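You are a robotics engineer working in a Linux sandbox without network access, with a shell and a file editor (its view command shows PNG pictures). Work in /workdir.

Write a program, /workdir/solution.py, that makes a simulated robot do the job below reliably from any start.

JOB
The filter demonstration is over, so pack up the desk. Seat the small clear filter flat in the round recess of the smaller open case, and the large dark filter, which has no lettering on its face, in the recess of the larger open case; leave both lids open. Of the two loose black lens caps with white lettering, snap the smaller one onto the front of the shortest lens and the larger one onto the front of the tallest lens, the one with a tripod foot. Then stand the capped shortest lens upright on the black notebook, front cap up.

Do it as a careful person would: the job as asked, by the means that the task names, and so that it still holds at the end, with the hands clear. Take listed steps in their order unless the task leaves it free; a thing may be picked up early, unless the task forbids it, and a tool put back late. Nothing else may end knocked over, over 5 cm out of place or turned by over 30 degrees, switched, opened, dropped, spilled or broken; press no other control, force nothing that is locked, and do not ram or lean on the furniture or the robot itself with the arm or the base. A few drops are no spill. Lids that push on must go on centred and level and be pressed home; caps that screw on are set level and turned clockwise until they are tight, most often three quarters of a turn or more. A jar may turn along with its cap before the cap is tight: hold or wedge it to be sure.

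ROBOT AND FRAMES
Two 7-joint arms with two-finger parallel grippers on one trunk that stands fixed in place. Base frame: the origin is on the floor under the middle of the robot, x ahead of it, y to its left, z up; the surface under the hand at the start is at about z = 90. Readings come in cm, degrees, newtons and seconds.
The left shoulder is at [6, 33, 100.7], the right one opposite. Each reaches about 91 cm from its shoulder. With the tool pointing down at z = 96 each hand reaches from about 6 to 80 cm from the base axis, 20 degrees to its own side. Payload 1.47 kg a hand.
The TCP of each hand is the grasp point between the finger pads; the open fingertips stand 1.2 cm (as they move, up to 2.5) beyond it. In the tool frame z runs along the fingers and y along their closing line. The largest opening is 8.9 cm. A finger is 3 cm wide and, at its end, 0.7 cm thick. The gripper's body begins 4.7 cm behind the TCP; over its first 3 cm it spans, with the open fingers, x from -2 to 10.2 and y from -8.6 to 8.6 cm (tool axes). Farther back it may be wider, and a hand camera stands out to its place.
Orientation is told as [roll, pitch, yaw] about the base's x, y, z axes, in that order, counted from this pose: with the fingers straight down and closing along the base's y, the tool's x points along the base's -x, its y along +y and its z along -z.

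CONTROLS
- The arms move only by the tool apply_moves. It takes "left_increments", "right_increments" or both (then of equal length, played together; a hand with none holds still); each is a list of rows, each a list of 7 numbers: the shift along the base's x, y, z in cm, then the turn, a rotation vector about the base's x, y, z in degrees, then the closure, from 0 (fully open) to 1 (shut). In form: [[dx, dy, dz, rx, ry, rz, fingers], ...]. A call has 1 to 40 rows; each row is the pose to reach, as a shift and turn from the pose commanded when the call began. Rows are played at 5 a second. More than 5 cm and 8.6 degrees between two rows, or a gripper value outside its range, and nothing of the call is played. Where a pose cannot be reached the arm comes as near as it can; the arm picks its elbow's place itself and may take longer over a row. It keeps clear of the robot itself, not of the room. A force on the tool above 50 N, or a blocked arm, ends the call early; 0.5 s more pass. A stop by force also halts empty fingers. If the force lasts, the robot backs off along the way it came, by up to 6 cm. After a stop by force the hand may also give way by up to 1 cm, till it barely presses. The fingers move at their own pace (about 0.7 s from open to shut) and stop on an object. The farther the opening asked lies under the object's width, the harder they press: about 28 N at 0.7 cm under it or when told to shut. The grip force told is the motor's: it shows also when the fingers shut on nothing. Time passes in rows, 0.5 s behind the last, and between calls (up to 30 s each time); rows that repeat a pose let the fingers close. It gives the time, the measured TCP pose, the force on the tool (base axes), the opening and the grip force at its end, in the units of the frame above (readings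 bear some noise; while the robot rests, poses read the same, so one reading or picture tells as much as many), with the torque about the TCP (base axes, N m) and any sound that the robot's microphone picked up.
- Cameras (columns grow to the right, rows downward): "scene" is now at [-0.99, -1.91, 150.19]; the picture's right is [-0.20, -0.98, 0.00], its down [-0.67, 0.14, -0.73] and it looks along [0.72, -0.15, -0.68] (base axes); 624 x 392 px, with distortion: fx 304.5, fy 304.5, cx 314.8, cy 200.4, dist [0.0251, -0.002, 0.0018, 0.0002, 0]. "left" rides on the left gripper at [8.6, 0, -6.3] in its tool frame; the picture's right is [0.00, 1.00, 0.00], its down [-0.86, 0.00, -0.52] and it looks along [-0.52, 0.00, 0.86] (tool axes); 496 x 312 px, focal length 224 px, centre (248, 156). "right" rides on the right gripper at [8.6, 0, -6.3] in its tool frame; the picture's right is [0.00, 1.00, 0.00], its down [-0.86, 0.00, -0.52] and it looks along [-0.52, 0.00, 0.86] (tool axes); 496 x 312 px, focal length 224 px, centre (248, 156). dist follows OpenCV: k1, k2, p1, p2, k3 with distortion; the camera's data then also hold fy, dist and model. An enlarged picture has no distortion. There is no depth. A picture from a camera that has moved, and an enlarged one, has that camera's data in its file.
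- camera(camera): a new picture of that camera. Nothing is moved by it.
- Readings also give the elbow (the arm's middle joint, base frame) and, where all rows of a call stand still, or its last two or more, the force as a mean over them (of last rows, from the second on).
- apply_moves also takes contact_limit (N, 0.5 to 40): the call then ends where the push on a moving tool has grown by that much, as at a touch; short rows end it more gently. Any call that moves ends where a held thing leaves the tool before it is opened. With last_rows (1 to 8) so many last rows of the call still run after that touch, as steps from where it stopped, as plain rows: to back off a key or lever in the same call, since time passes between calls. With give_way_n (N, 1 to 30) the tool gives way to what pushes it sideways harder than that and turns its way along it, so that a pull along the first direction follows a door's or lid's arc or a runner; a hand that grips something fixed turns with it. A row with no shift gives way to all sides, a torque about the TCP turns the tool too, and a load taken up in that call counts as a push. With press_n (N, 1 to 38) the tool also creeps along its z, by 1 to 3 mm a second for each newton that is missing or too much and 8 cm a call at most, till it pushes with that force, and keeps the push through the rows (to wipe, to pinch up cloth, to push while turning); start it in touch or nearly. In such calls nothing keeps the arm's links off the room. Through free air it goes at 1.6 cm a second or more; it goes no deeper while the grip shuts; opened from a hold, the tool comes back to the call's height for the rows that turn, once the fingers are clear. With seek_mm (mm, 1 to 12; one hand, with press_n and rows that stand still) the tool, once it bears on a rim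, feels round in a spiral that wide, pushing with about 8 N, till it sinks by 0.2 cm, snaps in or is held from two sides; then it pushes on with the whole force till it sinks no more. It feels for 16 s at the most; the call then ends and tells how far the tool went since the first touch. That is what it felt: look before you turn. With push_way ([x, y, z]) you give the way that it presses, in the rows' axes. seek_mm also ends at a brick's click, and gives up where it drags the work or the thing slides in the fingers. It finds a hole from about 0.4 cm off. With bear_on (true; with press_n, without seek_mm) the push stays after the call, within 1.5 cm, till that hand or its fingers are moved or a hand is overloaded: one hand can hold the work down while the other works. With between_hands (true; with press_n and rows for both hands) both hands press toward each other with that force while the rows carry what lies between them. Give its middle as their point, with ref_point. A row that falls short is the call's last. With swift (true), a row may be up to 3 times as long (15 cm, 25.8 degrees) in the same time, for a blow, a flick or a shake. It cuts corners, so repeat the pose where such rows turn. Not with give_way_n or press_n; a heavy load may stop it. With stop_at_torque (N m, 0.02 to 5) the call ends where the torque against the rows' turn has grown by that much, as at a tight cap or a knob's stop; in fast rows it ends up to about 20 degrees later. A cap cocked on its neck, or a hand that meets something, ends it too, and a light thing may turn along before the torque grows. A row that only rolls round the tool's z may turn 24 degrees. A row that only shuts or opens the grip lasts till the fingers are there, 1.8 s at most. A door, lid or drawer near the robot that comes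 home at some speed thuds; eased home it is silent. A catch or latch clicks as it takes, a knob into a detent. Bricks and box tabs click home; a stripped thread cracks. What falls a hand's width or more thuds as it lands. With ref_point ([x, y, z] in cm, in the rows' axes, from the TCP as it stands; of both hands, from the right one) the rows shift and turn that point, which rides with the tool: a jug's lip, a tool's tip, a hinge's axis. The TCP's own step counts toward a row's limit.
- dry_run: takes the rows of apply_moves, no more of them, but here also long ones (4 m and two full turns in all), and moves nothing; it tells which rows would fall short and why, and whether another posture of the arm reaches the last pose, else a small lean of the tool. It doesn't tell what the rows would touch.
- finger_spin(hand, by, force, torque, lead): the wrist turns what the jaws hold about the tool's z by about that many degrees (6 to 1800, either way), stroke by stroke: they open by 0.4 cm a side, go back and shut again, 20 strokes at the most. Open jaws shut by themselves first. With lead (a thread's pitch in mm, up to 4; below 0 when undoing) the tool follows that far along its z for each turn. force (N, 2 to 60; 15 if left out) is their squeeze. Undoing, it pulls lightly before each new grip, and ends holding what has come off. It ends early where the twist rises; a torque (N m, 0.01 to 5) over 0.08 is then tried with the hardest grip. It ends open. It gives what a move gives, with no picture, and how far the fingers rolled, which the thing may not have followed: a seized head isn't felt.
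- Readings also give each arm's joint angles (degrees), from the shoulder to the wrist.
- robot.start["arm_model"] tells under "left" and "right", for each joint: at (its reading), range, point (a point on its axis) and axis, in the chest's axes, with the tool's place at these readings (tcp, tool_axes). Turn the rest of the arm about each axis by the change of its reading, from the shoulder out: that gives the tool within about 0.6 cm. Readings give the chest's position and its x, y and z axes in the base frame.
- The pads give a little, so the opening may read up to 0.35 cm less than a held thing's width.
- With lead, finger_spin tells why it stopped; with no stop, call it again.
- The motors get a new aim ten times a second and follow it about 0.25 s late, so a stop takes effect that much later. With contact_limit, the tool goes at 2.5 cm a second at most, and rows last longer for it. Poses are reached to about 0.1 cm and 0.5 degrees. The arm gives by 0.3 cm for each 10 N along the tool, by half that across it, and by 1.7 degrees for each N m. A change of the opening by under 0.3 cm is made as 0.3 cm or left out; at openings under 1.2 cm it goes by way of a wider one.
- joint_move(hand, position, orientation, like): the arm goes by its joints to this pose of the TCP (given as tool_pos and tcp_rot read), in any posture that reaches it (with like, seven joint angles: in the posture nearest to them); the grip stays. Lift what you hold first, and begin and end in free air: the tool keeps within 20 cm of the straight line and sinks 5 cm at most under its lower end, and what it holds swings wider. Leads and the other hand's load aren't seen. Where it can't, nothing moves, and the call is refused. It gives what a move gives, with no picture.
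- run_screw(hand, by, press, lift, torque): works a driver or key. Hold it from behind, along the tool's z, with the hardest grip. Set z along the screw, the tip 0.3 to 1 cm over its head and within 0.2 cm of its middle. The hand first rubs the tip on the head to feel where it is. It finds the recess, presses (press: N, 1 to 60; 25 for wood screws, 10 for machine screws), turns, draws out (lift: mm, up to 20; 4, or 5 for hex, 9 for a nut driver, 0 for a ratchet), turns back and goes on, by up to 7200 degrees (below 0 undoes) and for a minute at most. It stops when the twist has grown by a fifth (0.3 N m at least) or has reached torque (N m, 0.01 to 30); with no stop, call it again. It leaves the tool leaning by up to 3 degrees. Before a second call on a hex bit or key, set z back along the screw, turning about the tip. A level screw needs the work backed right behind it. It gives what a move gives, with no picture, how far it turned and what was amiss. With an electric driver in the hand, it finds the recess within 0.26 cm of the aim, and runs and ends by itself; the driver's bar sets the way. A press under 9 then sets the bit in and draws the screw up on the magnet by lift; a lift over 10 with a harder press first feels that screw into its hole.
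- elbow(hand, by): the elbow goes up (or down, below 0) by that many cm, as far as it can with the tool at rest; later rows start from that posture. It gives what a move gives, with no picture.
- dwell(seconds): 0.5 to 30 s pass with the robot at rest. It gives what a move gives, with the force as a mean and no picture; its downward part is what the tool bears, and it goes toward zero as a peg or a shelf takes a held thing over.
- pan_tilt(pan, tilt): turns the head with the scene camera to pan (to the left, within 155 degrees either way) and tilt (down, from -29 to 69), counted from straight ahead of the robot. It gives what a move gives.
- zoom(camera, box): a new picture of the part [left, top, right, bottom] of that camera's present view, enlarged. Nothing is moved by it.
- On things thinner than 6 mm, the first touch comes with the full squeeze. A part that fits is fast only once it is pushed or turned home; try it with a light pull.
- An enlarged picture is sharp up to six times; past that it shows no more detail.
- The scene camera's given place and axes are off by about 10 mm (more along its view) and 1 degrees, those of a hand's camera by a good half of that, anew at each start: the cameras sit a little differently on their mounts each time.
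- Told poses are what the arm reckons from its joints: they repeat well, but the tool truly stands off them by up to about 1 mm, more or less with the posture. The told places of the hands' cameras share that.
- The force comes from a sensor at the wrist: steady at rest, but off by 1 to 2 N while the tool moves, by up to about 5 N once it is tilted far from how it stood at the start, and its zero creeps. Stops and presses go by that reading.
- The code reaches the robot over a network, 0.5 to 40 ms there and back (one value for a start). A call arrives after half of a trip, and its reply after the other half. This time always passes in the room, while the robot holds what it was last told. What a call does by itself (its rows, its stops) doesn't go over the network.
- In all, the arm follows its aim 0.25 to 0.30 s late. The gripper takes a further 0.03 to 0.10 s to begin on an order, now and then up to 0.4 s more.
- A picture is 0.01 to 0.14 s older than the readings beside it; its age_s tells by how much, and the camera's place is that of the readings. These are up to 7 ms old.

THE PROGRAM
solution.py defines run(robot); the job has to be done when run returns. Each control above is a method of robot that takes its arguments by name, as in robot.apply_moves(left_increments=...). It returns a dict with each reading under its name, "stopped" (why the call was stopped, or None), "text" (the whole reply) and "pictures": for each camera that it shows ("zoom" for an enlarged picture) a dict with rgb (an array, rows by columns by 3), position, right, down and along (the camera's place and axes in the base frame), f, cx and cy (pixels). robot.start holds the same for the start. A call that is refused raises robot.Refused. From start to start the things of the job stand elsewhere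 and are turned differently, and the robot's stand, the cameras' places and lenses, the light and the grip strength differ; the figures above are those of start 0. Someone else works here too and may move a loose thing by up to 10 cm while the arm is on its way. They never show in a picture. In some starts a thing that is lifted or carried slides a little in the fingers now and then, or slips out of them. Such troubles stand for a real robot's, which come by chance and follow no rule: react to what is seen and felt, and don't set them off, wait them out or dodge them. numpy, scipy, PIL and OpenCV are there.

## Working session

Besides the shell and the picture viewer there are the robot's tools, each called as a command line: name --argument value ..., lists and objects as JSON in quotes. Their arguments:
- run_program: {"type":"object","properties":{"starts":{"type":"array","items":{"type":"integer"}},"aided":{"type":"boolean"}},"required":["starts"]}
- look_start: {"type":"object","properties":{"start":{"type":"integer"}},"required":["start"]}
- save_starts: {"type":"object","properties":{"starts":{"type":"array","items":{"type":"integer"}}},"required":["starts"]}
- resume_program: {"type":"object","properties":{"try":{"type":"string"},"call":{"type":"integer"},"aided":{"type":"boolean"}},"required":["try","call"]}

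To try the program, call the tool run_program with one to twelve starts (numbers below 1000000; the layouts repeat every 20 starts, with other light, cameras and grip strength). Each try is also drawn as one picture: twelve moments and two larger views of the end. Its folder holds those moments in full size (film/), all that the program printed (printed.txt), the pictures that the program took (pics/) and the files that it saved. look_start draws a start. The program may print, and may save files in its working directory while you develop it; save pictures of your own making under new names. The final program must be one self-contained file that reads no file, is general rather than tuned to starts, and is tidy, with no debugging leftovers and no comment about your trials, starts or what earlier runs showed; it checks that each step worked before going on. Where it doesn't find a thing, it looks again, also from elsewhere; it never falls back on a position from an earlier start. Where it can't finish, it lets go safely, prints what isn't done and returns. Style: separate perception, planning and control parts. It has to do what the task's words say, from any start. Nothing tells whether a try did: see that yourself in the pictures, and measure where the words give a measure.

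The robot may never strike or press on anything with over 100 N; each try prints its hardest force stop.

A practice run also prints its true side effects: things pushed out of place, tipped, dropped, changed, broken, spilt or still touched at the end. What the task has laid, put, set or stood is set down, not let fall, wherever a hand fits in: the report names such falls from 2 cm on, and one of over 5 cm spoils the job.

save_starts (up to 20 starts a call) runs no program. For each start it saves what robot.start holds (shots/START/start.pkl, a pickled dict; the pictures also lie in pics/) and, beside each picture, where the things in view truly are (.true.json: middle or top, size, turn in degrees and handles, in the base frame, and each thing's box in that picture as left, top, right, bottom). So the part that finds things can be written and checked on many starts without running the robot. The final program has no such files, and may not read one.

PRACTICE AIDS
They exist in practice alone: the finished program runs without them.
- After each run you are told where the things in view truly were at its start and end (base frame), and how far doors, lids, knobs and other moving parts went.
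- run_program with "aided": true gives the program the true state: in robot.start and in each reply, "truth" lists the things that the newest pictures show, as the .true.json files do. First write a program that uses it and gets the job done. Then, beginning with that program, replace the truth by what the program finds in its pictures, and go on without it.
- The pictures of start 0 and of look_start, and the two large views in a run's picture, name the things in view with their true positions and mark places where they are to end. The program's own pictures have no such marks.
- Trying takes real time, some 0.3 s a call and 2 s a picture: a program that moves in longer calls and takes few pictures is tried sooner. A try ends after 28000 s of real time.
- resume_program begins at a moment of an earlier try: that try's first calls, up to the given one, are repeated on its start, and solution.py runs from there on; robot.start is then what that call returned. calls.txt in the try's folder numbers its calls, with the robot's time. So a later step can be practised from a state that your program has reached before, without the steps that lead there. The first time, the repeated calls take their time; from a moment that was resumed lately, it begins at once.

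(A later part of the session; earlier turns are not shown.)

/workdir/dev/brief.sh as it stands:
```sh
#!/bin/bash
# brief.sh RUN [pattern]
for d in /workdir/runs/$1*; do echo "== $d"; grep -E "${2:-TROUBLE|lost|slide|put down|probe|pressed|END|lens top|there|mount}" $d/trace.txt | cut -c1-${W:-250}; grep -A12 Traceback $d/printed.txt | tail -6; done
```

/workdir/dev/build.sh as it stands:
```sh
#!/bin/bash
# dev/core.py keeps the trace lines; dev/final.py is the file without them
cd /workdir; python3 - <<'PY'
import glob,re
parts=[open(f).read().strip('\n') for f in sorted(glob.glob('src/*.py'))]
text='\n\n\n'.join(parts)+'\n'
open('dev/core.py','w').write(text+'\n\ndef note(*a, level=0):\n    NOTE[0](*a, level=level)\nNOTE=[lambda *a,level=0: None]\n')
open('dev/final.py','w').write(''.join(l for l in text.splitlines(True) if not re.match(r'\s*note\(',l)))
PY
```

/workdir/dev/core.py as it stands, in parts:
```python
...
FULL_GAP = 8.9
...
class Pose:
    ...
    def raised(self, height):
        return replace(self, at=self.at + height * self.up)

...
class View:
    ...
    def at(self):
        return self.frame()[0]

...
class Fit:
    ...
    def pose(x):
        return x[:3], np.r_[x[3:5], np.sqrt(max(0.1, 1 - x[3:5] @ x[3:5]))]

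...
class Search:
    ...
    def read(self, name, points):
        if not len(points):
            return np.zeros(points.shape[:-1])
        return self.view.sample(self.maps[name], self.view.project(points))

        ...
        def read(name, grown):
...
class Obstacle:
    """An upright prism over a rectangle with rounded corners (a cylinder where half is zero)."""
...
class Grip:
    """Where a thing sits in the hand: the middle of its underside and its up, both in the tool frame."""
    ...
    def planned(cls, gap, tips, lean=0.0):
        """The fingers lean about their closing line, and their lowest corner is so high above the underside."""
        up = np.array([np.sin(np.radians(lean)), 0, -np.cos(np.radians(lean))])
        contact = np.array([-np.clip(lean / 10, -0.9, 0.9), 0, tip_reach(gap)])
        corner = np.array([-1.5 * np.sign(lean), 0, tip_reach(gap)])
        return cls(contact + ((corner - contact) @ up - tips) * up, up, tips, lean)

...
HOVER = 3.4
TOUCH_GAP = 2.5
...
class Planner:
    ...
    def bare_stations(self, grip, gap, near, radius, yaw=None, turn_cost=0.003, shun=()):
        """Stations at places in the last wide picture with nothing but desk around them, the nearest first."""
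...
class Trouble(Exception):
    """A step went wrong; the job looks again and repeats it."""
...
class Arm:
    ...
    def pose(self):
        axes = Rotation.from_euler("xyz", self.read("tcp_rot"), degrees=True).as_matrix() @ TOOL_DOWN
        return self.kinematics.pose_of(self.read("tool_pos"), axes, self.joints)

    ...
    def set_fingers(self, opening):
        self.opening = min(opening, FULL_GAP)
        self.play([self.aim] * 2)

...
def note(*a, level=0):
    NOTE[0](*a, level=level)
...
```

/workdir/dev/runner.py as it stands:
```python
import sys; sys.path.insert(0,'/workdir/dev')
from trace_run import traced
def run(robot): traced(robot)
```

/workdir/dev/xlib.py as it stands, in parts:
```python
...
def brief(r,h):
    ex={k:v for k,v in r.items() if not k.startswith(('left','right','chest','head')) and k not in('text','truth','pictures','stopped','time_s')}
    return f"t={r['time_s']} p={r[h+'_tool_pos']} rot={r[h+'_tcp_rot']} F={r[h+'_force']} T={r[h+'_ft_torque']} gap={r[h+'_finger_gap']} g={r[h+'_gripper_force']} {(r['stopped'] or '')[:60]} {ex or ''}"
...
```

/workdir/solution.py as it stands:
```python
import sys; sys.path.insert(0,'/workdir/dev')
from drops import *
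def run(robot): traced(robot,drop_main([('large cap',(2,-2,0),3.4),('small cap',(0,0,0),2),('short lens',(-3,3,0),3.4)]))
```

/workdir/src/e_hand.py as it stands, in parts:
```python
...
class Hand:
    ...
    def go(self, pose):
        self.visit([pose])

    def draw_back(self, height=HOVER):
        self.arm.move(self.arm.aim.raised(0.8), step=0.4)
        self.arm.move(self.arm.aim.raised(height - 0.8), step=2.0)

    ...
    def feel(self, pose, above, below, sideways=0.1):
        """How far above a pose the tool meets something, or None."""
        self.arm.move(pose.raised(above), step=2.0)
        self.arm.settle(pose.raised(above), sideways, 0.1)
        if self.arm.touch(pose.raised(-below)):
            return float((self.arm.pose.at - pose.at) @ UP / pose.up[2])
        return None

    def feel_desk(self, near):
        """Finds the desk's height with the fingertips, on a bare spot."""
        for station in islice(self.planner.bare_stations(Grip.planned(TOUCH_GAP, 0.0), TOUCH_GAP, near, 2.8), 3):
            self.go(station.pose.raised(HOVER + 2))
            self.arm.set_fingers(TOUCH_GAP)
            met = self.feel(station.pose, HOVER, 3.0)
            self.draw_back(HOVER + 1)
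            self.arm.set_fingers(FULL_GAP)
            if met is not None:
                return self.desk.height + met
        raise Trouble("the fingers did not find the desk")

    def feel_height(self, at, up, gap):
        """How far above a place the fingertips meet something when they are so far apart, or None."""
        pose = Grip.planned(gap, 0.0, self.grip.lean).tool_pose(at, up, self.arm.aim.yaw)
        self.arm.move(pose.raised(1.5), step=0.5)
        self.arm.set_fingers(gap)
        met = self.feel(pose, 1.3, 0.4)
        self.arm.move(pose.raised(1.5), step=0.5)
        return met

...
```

```bash
cd /workdir; grep -n -m14 -E 'go |desk height|clear filter|mount' runs/032_start61/trace.txt | cut -c1-170; grep -E -A12 '865s #118 TROUBLE' runs/032_start61/trace.txt | cut -c1-150; grep -B6 -m1 'finds no clear' runs/032_start61/trace.txt | cut -c1-150; sed -n 1,16p runs/032_start61/calls.txt | tr '\n' ';'
```

```text
5:11s #1 seen clear filter 0.98 [39.86  8.95 90.  ] 0 MOVED
17:21s #2 seen clear filter 0.68 [41.41 10.41 90.  ] 0 
18:23s #2 go left [((44.9), (13.0), (123.0), 163), ((49.3), (10.7), (123.0), 163), ((49.3), (10.7), (97.9), 163)]
20:39s #2 desk height 90.66
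21:39s #2 go left [((49.3), (10.7), (106.2), 163), ((61.0), (3.7), (106.2), 30), ((61.0), (3.7), (106.2), 30)]
23:45s #3 go left [((61.0), (3.7), (106.2), 30), ((61.0), (3.7), (106.2), 30), ((61.0), (3.7), (98.2), 30)]
25:47s #4 go left [((61.0), (3.7), (106.2), 30), ((57.6), (3.7), (106.2), 150), ((57.6), (3.7), (106.2), 150)]
27:53s #5 go left [((57.6), (3.7), (106.2), 150), ((57.6), (3.7), (106.2), 150), ((57.6), (3.7), (98.2), 150)]
29:55s #6 go left [((57.6), (3.7), (106.2), 150), ((59.3), (0.7), (106.2), 270), ((59.3), (0.7), (106.2), 270)]
31:60s #7 go left [((59.3), (0.7), (106.2), 270), ((59.3), (0.7), (106.2), 270), ((59.3), (0.7), (98.2), 270)]
33:62s #8 mount [ 0.234 -0.181 -1.216 -0.011  0.008  0.006] large case [59.0 2.0 t0 z90.0 y90.0] (0.07,0.02,90.98 t0.3 s0.98 v1.00)
34:62s #8 go left [((49.0), (6.9), (123.7), 270), ((44.5), (9.7), (123.7), 270), ((44.5), (9.7), (123.7), 270)]
42:76s #9 seen clear filter 0.90 [46.04 10.91 90.66] 0 MOVED
43:80s #9 go right [((42.9), (-7.2), (123.7), 93), ((46.7), (-4.6), (123.7), 93), ((58.9), (4.0), (106.2), 93)]
865s #118 TROUBLE the short lens is not in sight
865s #118 go right [((67.6), (-41.9), (123.7), 69), ((50.5), (-39.4), (123.7), 69), ((50.5), (-39.4), (123.7), 69)]
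872s #119 seen notebook 0.77 [ 56.72 -27.5   90.66] -3 
872s #119 seen large case 1.00 [58.99  2.16 90.98] 0 
872s #119 seen dark filter 1.00 [44.01  2.28 90.66] 0 
872s #119 seen clear filter 1.00 [46.39 11.55 90.66] 0 
874s #120 seen notebook 0.79 [ 56.04 -28.21  90.66] -3 
874s #120 seen tall lens 0.75 [53.63 28.03 90.66] 270 
874s #120 seen spare lens 0.38 [ 83.49 -47.76  90.66] 0 
874s #120 seen large case 0.89 [57.22  1.3  90.98] 0 
874s #120 seen small case 0.89 [55.62 15.55 90.98] 352 
874s #120 seen large cap 1.00 [41.1  28.28 90.66] 0 
874s #120 seen dark filter 1.00 [42.62  1.19 90.66] 0 
891s #124 seen large case 1.00 [58.8   2.16 90.98] 0 
891s #124 seen small case 0.74 [57.52 16.8  90.98] 352 
891s #124 seen large cap 1.00 [42.88 30.09 90.66] 0 
891s #124 seen dark filter 1.00 [43.84  2.2  90.66] 0 
891s #124 seen small cap 0.93 [ 41.86 -13.72  90.66] 0 
891s #124 seen clear filter 0.96 [46.22 11.41 90.66] 0 
891s #124 TROUBLE the left hand finds no clear way
1 3.6 s joint_move;2 5.6 s joint_move;3 9.2 s joint_move;4 11.3 s joint_move;5 11.3 s zoom;6 16.9 s apply_moves;7 18.8 s joint_move;8 20.9 s joint_move;9 20.9 s zoom;10 22.6 s joint_move;11 25.8 s apply_moves;12 27.4 s apply_moves;13 28.3 s apply_moves;14 32.8 s apply_moves;15 35.4 s apply_moves;16 36.3 s apply_moves;
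```

```bash
cd /workdir/dev; python3 - <<'E'
s=open('/workdir/src/e_hand.py').read()
i=s.index('    def feel_desk(self, near):'); j=s.index('    def feel_height(')
s=s[:i]+'''    def feel_desk(self, near):
        """Finds the desk's height with the fingertips, on two bare spots that agree."""
        grip, tried, heights = Grip.planned(TOUCH_GAP, 0.0), [], []
        for _ in range(4):
            for station in islice(self.planner.bare_stations(grip, TOUCH_GAP, near, 2.8, shun=tried), 1):
                tried.append(Obstacle(station.pose.at, 0.0, 8.0))
                self.go(station.pose.raised(HOVER + 2))
                self.arm.set_fingers(TOUCH_GAP)
                met = self.feel(station.pose, HOVER, 3.0)
                self.draw_back(HOVER + 1)
                self.arm.set_fingers(FULL_GAP)
                heights += [] if met is None else [self.desk.height + met]
                note("desk felt", station.pose.at.round(), met)
            for low, high in zip(sorted(heights), sorted(heights)[1:]):
                if high - low < 0.25:
                    return (low + high) / 2
        raise Trouble("the fingers did not find the desk")

'''+s[j:]
open('/workdir/src/e_hand.py','w').write(s)
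E
bash build.sh; cp runner.py ../solution.py
```

```text
(no output)
```

run_program --starts '[61,63,64,71,77,78]' --aided true

```text
start 61: the program ran to its end; ended at 820 s after 530 calls; force stops 0; side effects: none; picture: runs/033_start61/film.png
truly, at the start (base frame, cm): 58mm UV filter middle [40.9, 9.9, 90.3], turned 38.0 degrees; 58mm UV filter case top [57.7, 16.7, 90.3], turned 83.0 degrees; 77mm polarizing filter middle [44.0, 2.0, 90.2], turned -90.0 degrees; 77mm polarizing filter case top [59.0, 2.0, 90.3], turned 90.0 degrees; standard prime lens middle [53.0, -11.0, 93.6], turned -90.0 degrees; telephoto zoom lens middle [57.0, 30.0, 101.5], turned -90.0 degrees; standard prime rear cap middle [53.0, -11.0, 90.7], turned -90.0 degrees; notebook middle [57.0, -28.0, 90.6], turned -90.0 degrees; telephoto lens focus ring middle [57.0, 30.0, 107.3], turned to 0.0 degrees (shut 0.0, open 110.0); standard lens focus ring middle [53.0, -11.0, 94.9], turned to 0.0 degrees (shut 0.0, open 110.0); telephoto lens zoom ring middle [57.0, 30.0, 102.5], turned to 0.0 degrees (shut 0.0, open 80.0); standard prime front cap middle [42.0, -14.0, 90.4], turned -90.0 degrees; telephoto zoom front cap middle [43.0, 30.0, 90.4], turned -90.0 degrees; 77mm polarizer ring middle [44.0, 2.0, 90.6], turned to -0.0 degrees (shut 0.0, open 360.0); tripod collar middle [57.0, 28.6, 97.2], turned to 0.0 degrees (shut 0.0, open 90.0); 58mm UV filter case middle [57.7, 16.7, 90.4], turned 83.0 degrees
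truly, at the end (base frame, cm): 58mm UV filter middle [56.6, 13.9, 90.7], turned 24.0 degrees; 58mm UV filter case top [56.7, 13.8, 90.3], turned 83.0 degrees; 77mm polarizing filter middle [59.1, 2.0, 90.5], turned -61.0 degrees; 77mm polarizing filter case top [59.0, 2.0, 90.3], turned 90.0 degrees; standard prime lens middle [57.0, -28.1, 94.9], turned -89.0 degrees; telephoto zoom lens middle [57.0, 29.9, 101.5], turned -90.0 degrees; standard prime rear cap middle [57.0, -28.1, 92.0], turned -89.0 degrees; notebook middle [57.0, -28.0, 90.6], turned -90.0 degrees
truly, parts that move: telephoto lens focus ring turns from 0 (shut) to 110 (open) degrees: 0 at the start, 0 to 0 on the way, 0 at the end; standard lens focus ring turns from 0 (shut) to 110 (open) degrees: 0 at the start, 0 to 0 on the way, 0 at the end; telephoto lens zoom ring turns from 0 (shut) to 80 (open) degrees: 0 at the start, 0 to 0 on the way, 0 at the end; 77mm polarizer ring turns from 0 (shut) to 360 (open) degrees: -0 at the start, -1.9 to -0 on the way, -1.9 at the end; tripod collar turns from 0 (shut) to 90 (open) degrees: 0 at the start, 0 to 0 on the way, 0 at the end; 58mm UV filter case lid turns from 0 (shut) to 175 (open) degrees: 175 at the start, 175 to 175 on the way, 175 at the end; 77mm polarizing filter case lid turns from 0 (shut) to 175 (open) degrees: 175 at the start, 175 to 175 on the way, 175 at the end; 58mm polarizing filter case lid turns from 0 (shut) to 175 (open) degrees: -0 at the start, -0 to -0 on the way, -0 at the end
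cpu 18 pics 79

start 63: the program ran to its end; ended at 852 s after 564 calls; force stops 0; side effects: none; picture: runs/033_start63/film.png
truly, at the start (base frame, cm): 58mm UV filter middle [37.3, 16.5, 90.3], turned -123.0 degrees; 58mm UV filter case top [59.4, 16.4, 90.3], turned -141.0 degrees; 77mm polarizing filter middle [44.0, 7.0, 90.2], turned -90.0 degrees; 77mm polarizing filter case top [59.0, 7.3, 90.9], turned 90.0 degrees; standard prime lens middle [53.0, -6.0, 93.6], turned -90.0 degrees; telephoto zoom lens middle [57.0, 35.0, 101.5], turned -90.0 degrees; standard prime rear cap middle [53.0, -6.0, 90.7], turned -90.0 degrees; notebook middle [57.0, -23.0, 90.6], turned -90.0 degrees; standard lens focus ring middle [53.0, -6.0, 94.9], turned to 0.0 degrees (shut 0.0, open 110.0); standard prime front cap middle [42.0, -9.0, 90.4], turned -90.0 degrees; 77mm polarizer ring middle [44.0, 7.0, 90.6], turned to -0.0 degrees (shut 0.0, open 360.0); 77mm polarizing filter case middle [59.0, 7.3, 90.9], turned 90.0 degrees; telephoto lens focus ring middle [57.0, 35.0, 107.3], turned to 0.0 degrees (shut 0.0, open 110.0)
truly, at the end (base frame, cm): 58mm UV filter middle [59.4, 16.3, 90.7], turned -125.0 degrees; 58mm UV filter case top [59.4, 16.4, 90.3], turned -141.0 degrees; 77mm polarizing filter middle [58.4, 5.6, 90.5], turned -44.0 degrees; 77mm polarizing filter case top [58.4, 5.6, 90.3], turned 90.0 degrees; standard prime lens middle [57.2, -23.2, 94.9], turned -89.0 degrees; telephoto zoom lens middle [57.1, 34.9, 101.5], turned -90.0 degrees; standard prime rear cap middle [57.2, -23.2, 92.0], turned -89.0 degrees; notebook middle [57.0, -23.0, 90.6], turned -90.0 degrees
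truly, parts that move: standard lens focus ring turns from 0 (shut) to 110 (open) degrees: 0 at the start, 0 to 0 on the way, 0 at the end; 77mm polarizer ring turns from 0 (shut) to 360 (open) degrees: -0 at the start, -0.1 to -0 on the way, -0.1 at the end; telephoto lens focus ring turns from 0 (shut) to 110 (open) degrees: 0 at the start, 0 to 0 on the way, 0 at the end; telephoto lens zoom ring turns from 0 (shut) to 80 (open) degrees: 0 at the start, 0 to 0 on the way, 0 at the end; tripod collar turns from 0 (shut) to 90 (open) degrees: 0 at the start, 0 to 0 on the way, 0 at the end; 58mm UV filter case lid turns from 0 (shut) to 175 (open) degrees: 175 at the start, 175 to 175 on the way, 175 at the end; 77mm polarizing filter case lid turns from 0 (shut) to 175 (open) degrees: 175 at the start, 175 to 175 on the way, 175 at the end; 58mm polarizing filter case lid turns from 0 (shut) to 175 (open) degrees: -0 at the start, -0 to -0 on the way, -0 at the end
cpu 23 pics 84

start 64: the program ran to its end; ended at 957 s after 639 calls; force stops 0; side effects: none; picture: runs/033_start64/film.png
truly, at the start (base frame, cm): 58mm UV filter middle [42.2, 4.5, 90.3], turned 61.0 degrees; 58mm UV filter case top [65.7, 1.0, 90.3], turned 129.0 degrees; 77mm polarizing filter middle [34.0, -8.0, 90.2], turned -90.0 degrees; 77mm polarizing filter case top [49.0, -8.0, 90.3], turned 90.0 degrees; standard prime lens middle [43.0, -21.0, 93.6], turned -90.0 degrees; telephoto zoom lens middle [47.0, 20.0, 101.5], turned -90.0 degrees; standard prime rear cap middle [43.0, -21.0, 90.7], turned -90.0 degrees; notebook middle [46.2, -38.9, 90.6], turned -5.0 degrees; telephoto lens focus ring middle [47.0, 20.0, 107.3], turned to 0.0 degrees (shut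 0.0, open 110.0); telephoto lens zoom ring middle [47.0, 20.0, 102.5], turned to 0.0 degrees (shut 0.0, open 80.0); tripod collar middle [47.0, 18.6, 97.2], turned to 0.0 degrees (shut 0.0, open 90.0); telephoto zoom front cap middle [33.0, 20.0, 90.4], turned -90.0 degrees; 77mm polarizer ring middle [34.0, -8.0, 90.6], turned to -0.0 degrees (shut 0.0, open 360.0); telephoto zoom rear cap middle [47.0, 20.0, 90.7], turned -90.0 degrees; standard lens focus ring middle [43.0, -21.0, 94.9], turned to 0.0 degrees (shut 0.0, open 110.0); 77mm polarizing filter case middle [49.0, -8.0, 90.4], turned 90.0 degrees
truly, at the end (base frame, cm): 58mm UV filter middle [65.7, 1.0, 90.7], turned 120.0 degrees; 58mm UV filter case top [65.7, 1.0, 90.3], turned 129.0 degrees; 77mm polarizing filter middle [49.0, -8.0, 90.5], turned -103.0 degrees; 77mm polarizing filter case top [49.0, -8.0, 90.3], turned 90.0 degrees; standard prime lens middle [46.8, -38.8, 94.9], turned -86.0 degrees; telephoto zoom lens middle [47.0, 19.9, 101.5], turned -90.0 degrees; standard prime rear cap middle [46.8, -38.8, 92.0], turned -86.0 degrees; notebook middle [46.2, -38.9, 90.6], turned -5.0 degrees
truly, parts that move: telephoto lens focus ring turns from 0 (shut) to 110 (open) degrees: 0 at the start, 0 to 0 on the way, 0 at the end; telephoto lens zoom ring turns from 0 (shut) to 80 (open) degrees: 0 at the start, 0 to 0 on the way, 0 at the end; tripod collar turns from 0 (shut) to 90 (open) degrees: 0 at the start, 0 to 0 on the way, 0 at the end; 77mm polarizer ring turns from 0 (shut) to 360 (open) degrees: -0 at the start, -0.8 to -0 on the way, -0.7 at the end; standard lens focus ring turns from 0 (shut) to 110 (open) degrees: 0 at the start, 0 to 0 on the way, 0 at the end; wide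 lens focus ring turns from 0 (shut) to 110 (open) degrees: 0 at the start, 0 to 0 on the way, 0 at the end; 77mm polarizing filter case lid turns from 0 (shut) to 175 (open) degrees: 175 at the start, 175 to 175 on the way, 175 at the end; 58mm neutral density filter case lid turns from 0 (shut) to 175 (open) degrees: -0 at the start, -0 to -0 on the way, -0 at the end
cpu 15 pics 104

start 71: the program ran to its end; ended at 825 s after 545 calls; force stops 0; side effects: none; picture: runs/033_start71/film.png
truly, at the start (base frame, cm): 58mm UV filter middle [42.2, -8.2, 90.3], turned -135.0 degrees; 58mm UV filter case top [40.3, 7.6, 90.3], turned 36.0 degrees; 77mm polarizing filter middle [44.0, -8.0, 90.9], turned -90.0 degrees; 77mm polarizing filter case top [59.0, -8.0, 90.3], turned 90.0 degrees; standard prime lens middle [53.0, -21.0, 93.6], turned -90.0 degrees; telephoto zoom lens middle [57.0, 20.0, 101.5], turned -90.0 degrees; standard prime rear cap middle [53.0, -21.0, 90.7], turned -90.0 degrees; notebook middle [57.0, -38.0, 90.6], turned -90.0 degrees; telephoto lens focus ring middle [57.0, 20.0, 107.3], turned to 0.0 degrees (shut 0.0, open 110.0); telephoto lens zoom ring middle [57.0, 20.0, 102.5], turned to 0.0 degrees (shut 0.0, open 80.0); tripod collar middle [57.0, 18.6, 97.2], turned to 0.0 degrees (shut 0.0, open 90.0); 58mm UV filter case middle [40.3, 7.6, 90.4], turned 36.0 degrees; telephoto zoom front cap middle [43.0, 20.0, 90.4], turned -90.0 degrees; 58mm UV filter case lid middle [44.9, 1.2, 90.5], turned to 175.0 degrees (shut 0.0, open 175.0); 77mm polarizer ring middle [44.0, -8.0, 91.3], turned to -0.0 degrees (shut 0.0, open 360.0); telephoto zoom rear cap middle [57.0, 20.0, 90.7], turned -90.0 degrees
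truly, at the end (base frame, cm): 58mm UV filter middle [40.2, 7.5, 90.7], turned -80.0 degrees; 58mm UV filter case top [40.2, 7.6, 90.3], turned 37.0 degrees; 77mm polarizing filter middle [59.0, -8.0, 90.5], turned -97.0 degrees; 77mm polarizing filter case top [59.0, -8.0, 90.3], turned 90.0 degrees; standard prime lens middle [57.3, -38.0, 94.9], turned -90.0 degrees; telephoto zoom lens middle [57.0, 19.9, 101.5], turned -90.0 degrees; standard prime rear cap middle [57.3, -38.0, 92.0], turned -90.0 degrees; notebook middle [57.0, -38.0, 90.6], turned -90.0 degrees
truly, parts that move: telephoto lens focus ring turns from 0 (shut) to 110 (open) degrees: 0 at the start, 0 to 0 on the way, 0 at the end; telephoto lens zoom ring turns from 0 (shut) to 80 (open) degrees: 0 at the start, 0 to 0 on the way, 0 at the end; tripod collar turns from 0 (shut) to 90 (open) degrees: 0 at the start, 0 to 0 on the way, 0 at the end; 58mm UV filter case lid turns from 0 (shut) to 175 (open) degrees: 175 at the start, 175 to 175 on the way, 175 at the end; 77mm polarizer ring turns from 0 (shut) to 360 (open) degrees: -0 at the start, -0.9 to -0 on the way, -0.7 at the end; standard lens focus ring turns from 0 (shut) to 110 (open) degrees: 0 at the start, 0 to 0 on the way, 0 at the end; 77mm polarizing filter case lid turns from 0 (shut) to 175 (open) degrees: 175 at the start, 175 to 175 on the way, 175 at the end; 58mm neutral density filter case lid turns from 0 (shut) to 175 (open) degrees: -0 at the start, -0 to -0 on the way, -0 at the end
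cpu 15 pics 76

start 77: the program ran to its end; ended at 745 s after 500 calls; force stops 0; side effects: none; picture: runs/033_start77/film.png
truly, at the start (base frame, cm): 58mm UV filter middle [45.8, -3.6, 90.3], turned 108.0 degrees; 58mm UV filter case top [60.2, 2.2, 90.3], turned -146.0 degrees; 77mm polarizing filter middle [39.0, -8.0, 90.2], turned -90.0 degrees; 77mm polarizing filter case top [54.0, -8.0, 90.3], turned 90.0 degrees; standard prime lens middle [48.0, -21.0, 93.6], turned -90.0 degrees; telephoto zoom lens middle [52.0, 20.0, 101.5], turned -90.0 degrees; standard prime rear cap middle [48.0, -21.0, 90.7], turned -90.0 degrees; notebook middle [52.0, -38.0, 90.6], turned -90.0 degrees; telephoto lens focus ring middle [52.0, 20.0, 107.3], turned to 0.0 degrees (shut 0.0, open 110.0); telephoto lens zoom ring middle [52.0, 20.0, 102.5], turned to 0.0 degrees (shut 0.0, open 80.0); tripod collar middle [52.0, 18.6, 97.2], turned to 0.0 degrees (shut 0.0, open 90.0); telephoto zoom front cap middle [38.0, 20.0, 90.4], turned -90.0 degrees; 77mm polarizer ring middle [39.0, -8.0, 90.6], turned to -0.0 degrees (shut 0.0, open 360.0); standard lens focus ring middle [48.0, -21.0, 94.9], turned to 0.0 degrees (shut 0.0, open 110.0); standard prime front cap middle [37.0, -24.0, 90.4], turned -90.0 degrees; telephoto zoom rear cap middle [52.0, 20.0, 90.7], turned -90.0 degrees
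truly, at the end (base frame, cm): 58mm UV filter middle [60.1, 2.2, 90.7], turned 111.0 degrees; 58mm UV filter case top [60.2, 2.2, 90.3], turned -146.0 degrees; 77mm polarizing filter middle [54.0, -8.0, 90.5], turned -89.0 degrees; 77mm polarizing filter case top [54.0, -7.9, 90.3], turned 90.0 degrees; standard prime lens middle [52.3, -38.0, 94.9], turned -92.0 degrees; telephoto zoom lens middle [52.0, 19.9, 101.5], turned -90.0 degrees; standard prime rear cap middle [52.3, -38.0, 92.0], turned -92.0 degrees; notebook middle [52.0, -38.0, 90.6], turned -90.0 degrees
truly, parts that move: telephoto lens focus ring turns from 0 (shut) to 110 (open) degrees: 0 at the start, 0 to 0 on the way, 0 at the end; telephoto lens zoom ring turns from 0 (shut) to 80 (open) degrees: 0 at the start, 0 to 0 on the way, 0 at the end; tripod collar turns from 0 (shut) to 90 (open) degrees: 0 at the start, 0 to 0 on the way, 0 at the end; 77mm polarizer ring turns from 0 (shut) to 360 (open) degrees: -0 at the start, -0 to 0.1 on the way, 0.1 at the end; standard lens focus ring turns from 0 (shut) to 110 (open) degrees: 0 at the start, 0 to 0 on the way, 0 at the end; 58mm UV filter case lid turns from 0 (shut) to 175 (open) degrees: 175 at the start, 175 to 175 on the way, 175 at the end; 77mm polarizing filter case lid turns from 0 (shut) to 175 (open) degrees: 175 at the start, 175 to 175 on the way, 175 at the end; 58mm polarizing filter case lid turns from 0 (shut) to 175 (open) degrees: -0 at the start, -0 to -0 on the way, -0 at the end
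cpu 13 pics 72

start 78: the program ran to its end; ended at 922 s after 606 calls; force stops 0; side effects: none; picture: runs/033_start78/film.png
truly, at the start (base frame, cm): 58mm UV filter middle [42.0, 0.7, 90.3], turned -147.0 degrees; 58mm UV filter case top [64.4, -5.5, 90.3], turned -176.0 degrees; 77mm polarizing filter middle [39.0, -13.0, 90.2], turned -90.0 degrees; 77mm polarizing filter case top [54.0, -12.8, 90.6], turned 91.0 degrees; standard prime lens middle [48.0, -26.0, 93.6], turned -90.0 degrees; telephoto zoom lens middle [52.0, 15.0, 101.5], turned -90.0 degrees; standard prime rear cap middle [48.0, -26.0, 90.7], turned -90.0 degrees; notebook middle [52.0, -43.0, 90.6], turned -90.0 degrees; telephoto lens focus ring middle [52.0, 15.0, 107.3], turned to 0.0 degrees (shut 0.0, open 110.0); telephoto lens zoom ring middle [52.0, 15.0, 102.5], turned to 0.0 degrees (shut 0.0, open 80.0); tripod collar middle [52.0, 13.6, 97.2], turned to 0.0 degrees (shut 0.0, open 90.0); telephoto zoom rear cap middle [52.0, 15.0, 90.7], turned -90.0 degrees; telephoto zoom front cap middle [38.0, 15.0, 90.4], turned -90.0 degrees; standard lens focus ring middle [48.0, -26.0, 94.9], turned to 0.0 degrees (shut 0.0, open 110.0); standard prime front cap middle [37.0, -29.0, 90.4], turned -90.0 degrees; 58mm UV filter case lid middle [63.9, 2.4, 90.5], turned to 175.0 degrees (shut 0.0, open 175.0)
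truly, at the end (base frame, cm): 58mm UV filter middle [66.0, -1.7, 90.7], turned -90.0 degrees; 58mm UV filter case top [66.0, -1.7, 90.3], turned -175.0 degrees; 77mm polarizing filter middle [54.2, -13.5, 90.5], turned -88.0 degrees; 77mm polarizing filter case top [54.3, -13.5, 90.3], turned 96.0 degrees; standard prime lens middle [52.4, -43.2, 94.9], turned -92.0 degrees; telephoto zoom lens middle [52.1, 15.0, 101.5], turned -90.0 degrees; standard prime rear cap middle [52.4, -43.2, 92.0], turned -92.0 degrees; notebook middle [52.0, -43.0, 90.6], turned -90.0 degrees
truly, parts that move: telephoto lens focus ring turns from 0 (shut) to 110 (open) degrees: 0 at the start, 0 to 0 on the way, 0 at the end; telephoto lens zoom ring turns from 0 (shut) to 80 (open) degrees: 0 at the start, 0 to 0 on the way, 0 at the end; tripod collar turns from 0 (shut) to 90 (open) degrees: 0 at the start, 0 to 0 on the way, 0 at the end; standard lens focus ring turns from 0 (shut) to 110 (open) degrees: 0 at the start, 0 to 0 on the way, 0 at the end; 58mm UV filter case lid turns from 0 (shut) to 175 (open) degrees: 175 at the start, 175 to 175 on the way, 175 at the end; 77mm polarizer ring turns from 0 (shut) to 360 (open) degrees: -0 at the start, -0.2 to 0.3 on the way, -0.1 at the end; 77mm polarizing filter case lid turns from 0 (shut) to 175 (open) degrees: 175 at the start, 162.9 to 175 on the way, 175 at the end; 58mm neutral density filter case lid turns from 0 (shut) to 175 (open) degrees: -0 at the start, -0 to -0 on the way, -0 at the end
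cpu 30 pics 90
```

```bash
cd /workdir; cat > dev/b.sh <<'E'
#!/bin/bash
W=${W:-260} /workdir/dev/brief.sh $1 "${2:-TROUBLE|END|probe|pressed|fell|put down|on top|slide}" | sed 's/; the commanded pose.*//; s/clear filter/CF/g; s/dark filter/DF/g; s/ arm did not arrive: stopped in row//; s/  */ /g; s#/workdir/runs/##'
E
chmod +x dev/b.sh; dev/b.sh 033 'TROUBLE|END|probe|pressed|fell|put down|on top|slide|desk felt'
```

```text
== 033_start61
41s #2 desk felt [49. 11. 93.] -0.04
59s #2 desk felt [41. -5. 93.] -0.03
241s #33 slide small case [57.7 16.7 t0 z90.0 y83.0] [-1.1 -2.8 0. ] 5.25 left (merit 4.03 yaw 102 lean 30)
404s #48 probe CF 0.36 0.68 0.04
505s #56 probe DF 0.35 0.77 0.08
620s #64 pressed 20 True 0.23 [-0.07 -0.11 0.04]
741s #72 pressed 20 True 0.25 [-0.07 0.02 -0.05]
END CF: [-0.1 0.1 0.3] t0/0 z[90.3, 91.0] | DF: [0.1 0. 0.1] t0/0 z[90.3, 90.8] | small cap: [0. 0. 2.9] t0/0 z[97.4, 98.2] | large cap: [ 0. 0. 10.8] t0/0 z[112.0, 112.7] | short lens: [ 0. -0.1 4.3] t0/0 z[92.1, 97.6]
== 033_start63
41s #3 desk felt [49. 15. 93.] 0.11
60s #3 desk felt [69. 17. 93.] 0.13
261s #38 slide large case [59.0 7.3 t5 z90.0 y90.0] [-1.1 -2.8 0. ] 2.20 left (merit 4.05 yaw 194 lean 0)
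456s #53 probe CF 0.33 0.63 0.02
552s #61 probe DF 0.30 0.70 0.06
660s #69 pressed 20 True 0.10 [-0.05 -0.12 -0.05]
778s #77 pressed 20 True 0.21 [ 0.09 -0.01 -0.09]
END CF: [-0.1 0. 0.3] t0/0 z[90.3, 91.0] | DF: [0. 0. 0.1] t0/0 z[90.3, 90.8] | small cap: [0. 0. 2.9] t0/0 z[97.4, 98.2] | large cap: [ 0. 0. 10.8] t0/0 z[112.0, 112.7] | short lens: [ 0.2 -0.2 4.3] t0/0 z[92.1, 97.6]
== 033_start64
42s #2 desk felt [49. 1. 93.] -0.02
60s #2 desk felt [35. 1. 93.] -0.03
351s #41 probe CF 0.35 0.70 0.06
458s #49 probe DF 0.39 0.79 0.07
564s #59 pressed 32 False 0.42 [-0.05 0. -0.05]
564s #59 TROUBLE the small cap did not snap on
579s #59 put down small cap [30.0 -14.0 t0 z90.0 y-100.0] [ 30. -14. 90.] -0.18
678s #67 pressed 20 True 0.21 [-0.11 -0.06 -0.01]
786s #75 pressed 20 True 0.27 [ 0.04 -0.04 -0.07]
834s #86 TROUBLE the short lens does not stay in sight
874s #97 TROUBLE the short lens does not stay in sight
END CF: [0. 0. 0.3] t0/0 z[90.3, 91.0] | DF: [0. 0. 0.1] t0/0 z[90.3, 90.8] | small cap: [0. 0. 2.9] t0/0 z[97.4, 98.2] | large cap: [ 0. 0. 10.9] t0/0 z[112.0, 112.7] | short lens: [0.6 0.1 4.3] t0/0 z[92.1, 97.6]
== 033_start71
40s #2 desk felt [37. 28. 93.] 0.02
61s #2 desk felt [ 37. -14. 93.] 0.00
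231s #28 put down DF [56.0 4.3 t0 z90.0 y-95.0] [56. 3.9 90. ] 0.10
416s #45 probe CF 0.42 0.74 0.03
520s #53 probe DF 0.40 0.78 0.04
626s #61 pressed 20 True 0.23 [-0.03 -0.12 -0. ]
750s #69 pressed 20 True 0.13 [-0.05 0.01 0.03]
END CF: [ 0. -0.1 0.3] t0/0 z[90.3, 91.0] | DF: [0. 0. 0.1] t0/0 z[90.3, 90.8] | small cap: [0. 0. 2.9] t0/0 z[97.4, 98.2] | large cap: [ 0. 0. 10.8] t0/0 z[112.0, 112.7] | short lens: [0.3 0. 4.3] t0/0 z[92.1, 97.6]
== 033_start77
39s #2 desk felt [39. 3. 93.] 0.01
60s #2 desk felt [ 35. -15. 93.] -0.01
341s #41 probe CF 0.41 0.71 0.02
445s #49 probe DF 0.39 0.78 0.06
554s #57 pressed 20 True 0.25 [-0.08 0.05 -0.05]
671s #65 pressed 20 True 0.14 [ 0.04 -0.07 0.06]
END CF: [-0.1 0. 0.3] t0/0 z[90.3, 91.0] | DF: [ 0. -0.1 0.1] t0/0 z[90.3, 90.8] | small cap: [0. 0. 2.9] t0/0 z[97.4, 98.2] | large cap: [ 0. 0. 10.8] t0/0 z[112.0, 112.7] | short lens: [0.3 0. 4.3] t0/0 z[92.1, 97.6]
== 033_start78
43s #2 desk felt [ 37. -22. 93.] 0.02
63s #2 desk felt [37. -6. 93.] 0.03
264s #37 slide small case [64.4 -5.5 t0 z90.0 y-176.0] [1.6 3.9 0. ] 3.10 right (merit 2.81 yaw 255 lean 0)
324s #44 slide large case [55.8 -9.8 t4 z90.0 y96.0] [-1.6 -3.9 0. ] 3.35 right (merit 4.40 yaw 205 lean 0)
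491s #59 probe CF 0.33 0.62 -0.00
628s #67 probe DF 0.29 0.70 0.08
738s #75 pressed 20 True 0.20 [-0.08 0.02 -0.04]
850s #83 pressed 20 True 0.27 [ 0.07 0.07 -0.15]
END CF: [0. 0. 0.3] t0/0 z[90.3, 91.0] | DF: [-0.1 0. 0.1] t0/0 z[90.3, 90.8] | small cap: [0. 0. 2.9] t0/0 z[97.4, 98.2] | large cap: [ 0. 0. 10.8] t0/0 z[112.0, 112.7] | short lens: [ 0.4 -0.2 4.3] t0/0 z[92.1, 97.6]
```

```bash
cd /workdir; ls; ls dev src; wc -l src/*.py dev/final.py; cat dev/build.sh
```

```text
dev
pics
runs
shots
solution.py
src
start0
view
dev:
__pycache__
aid.py
b.sh
bench.py
brief.sh
build.sh
col.py
col2.py
core.py
data.py
det.pkl
det.py
det2.py
det3.py
det4.py
dims.py
dims2.py
dims3.py
drops.py
ed.py
exp.py
feas.py
final.py
kin0.py
montage.py
mount0.pkl
ortho.py
plan_all.py
runner.py
sheet.py
show.py
t1.py
t2.py
t3.py
t4.py
trace_run.py
truth.pkl
xlib.py

src:
a_head.py
b1_views.py
b2_things.py
c_plan.py
d_control.py
e_hand.py
f_job.py
   109 src/a_head.py
   213 src/b1_views.py
   505 src/b2_things.py
   452 src/c_plan.py
   169 src/d_control.py
   441 src/e_hand.py
   236 src/f_job.py
  2107 dev/final.py
  4232 total
#!/bin/bash
# dev/core.py keeps the trace lines; dev/final.py is the file without them
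cd /workdir; python3 - <<'PY'
import glob,re
parts=[open(f).read().strip('\n') for f in sorted(glob.glob('src/*.py'))]
text='\n\n\n'.join(parts)+'\n'
open('dev/core.py','w').write(text+'\n\ndef note(*a, level=0):\n    NOTE[0](*a, level=level)\nNOTE=[lambda *a,level=0: None]\n')
open('dev/final.py','w').write(''.join(l for l in text.splitlines(True) if not re.match(r'\s*note\(',l)))
PY
```

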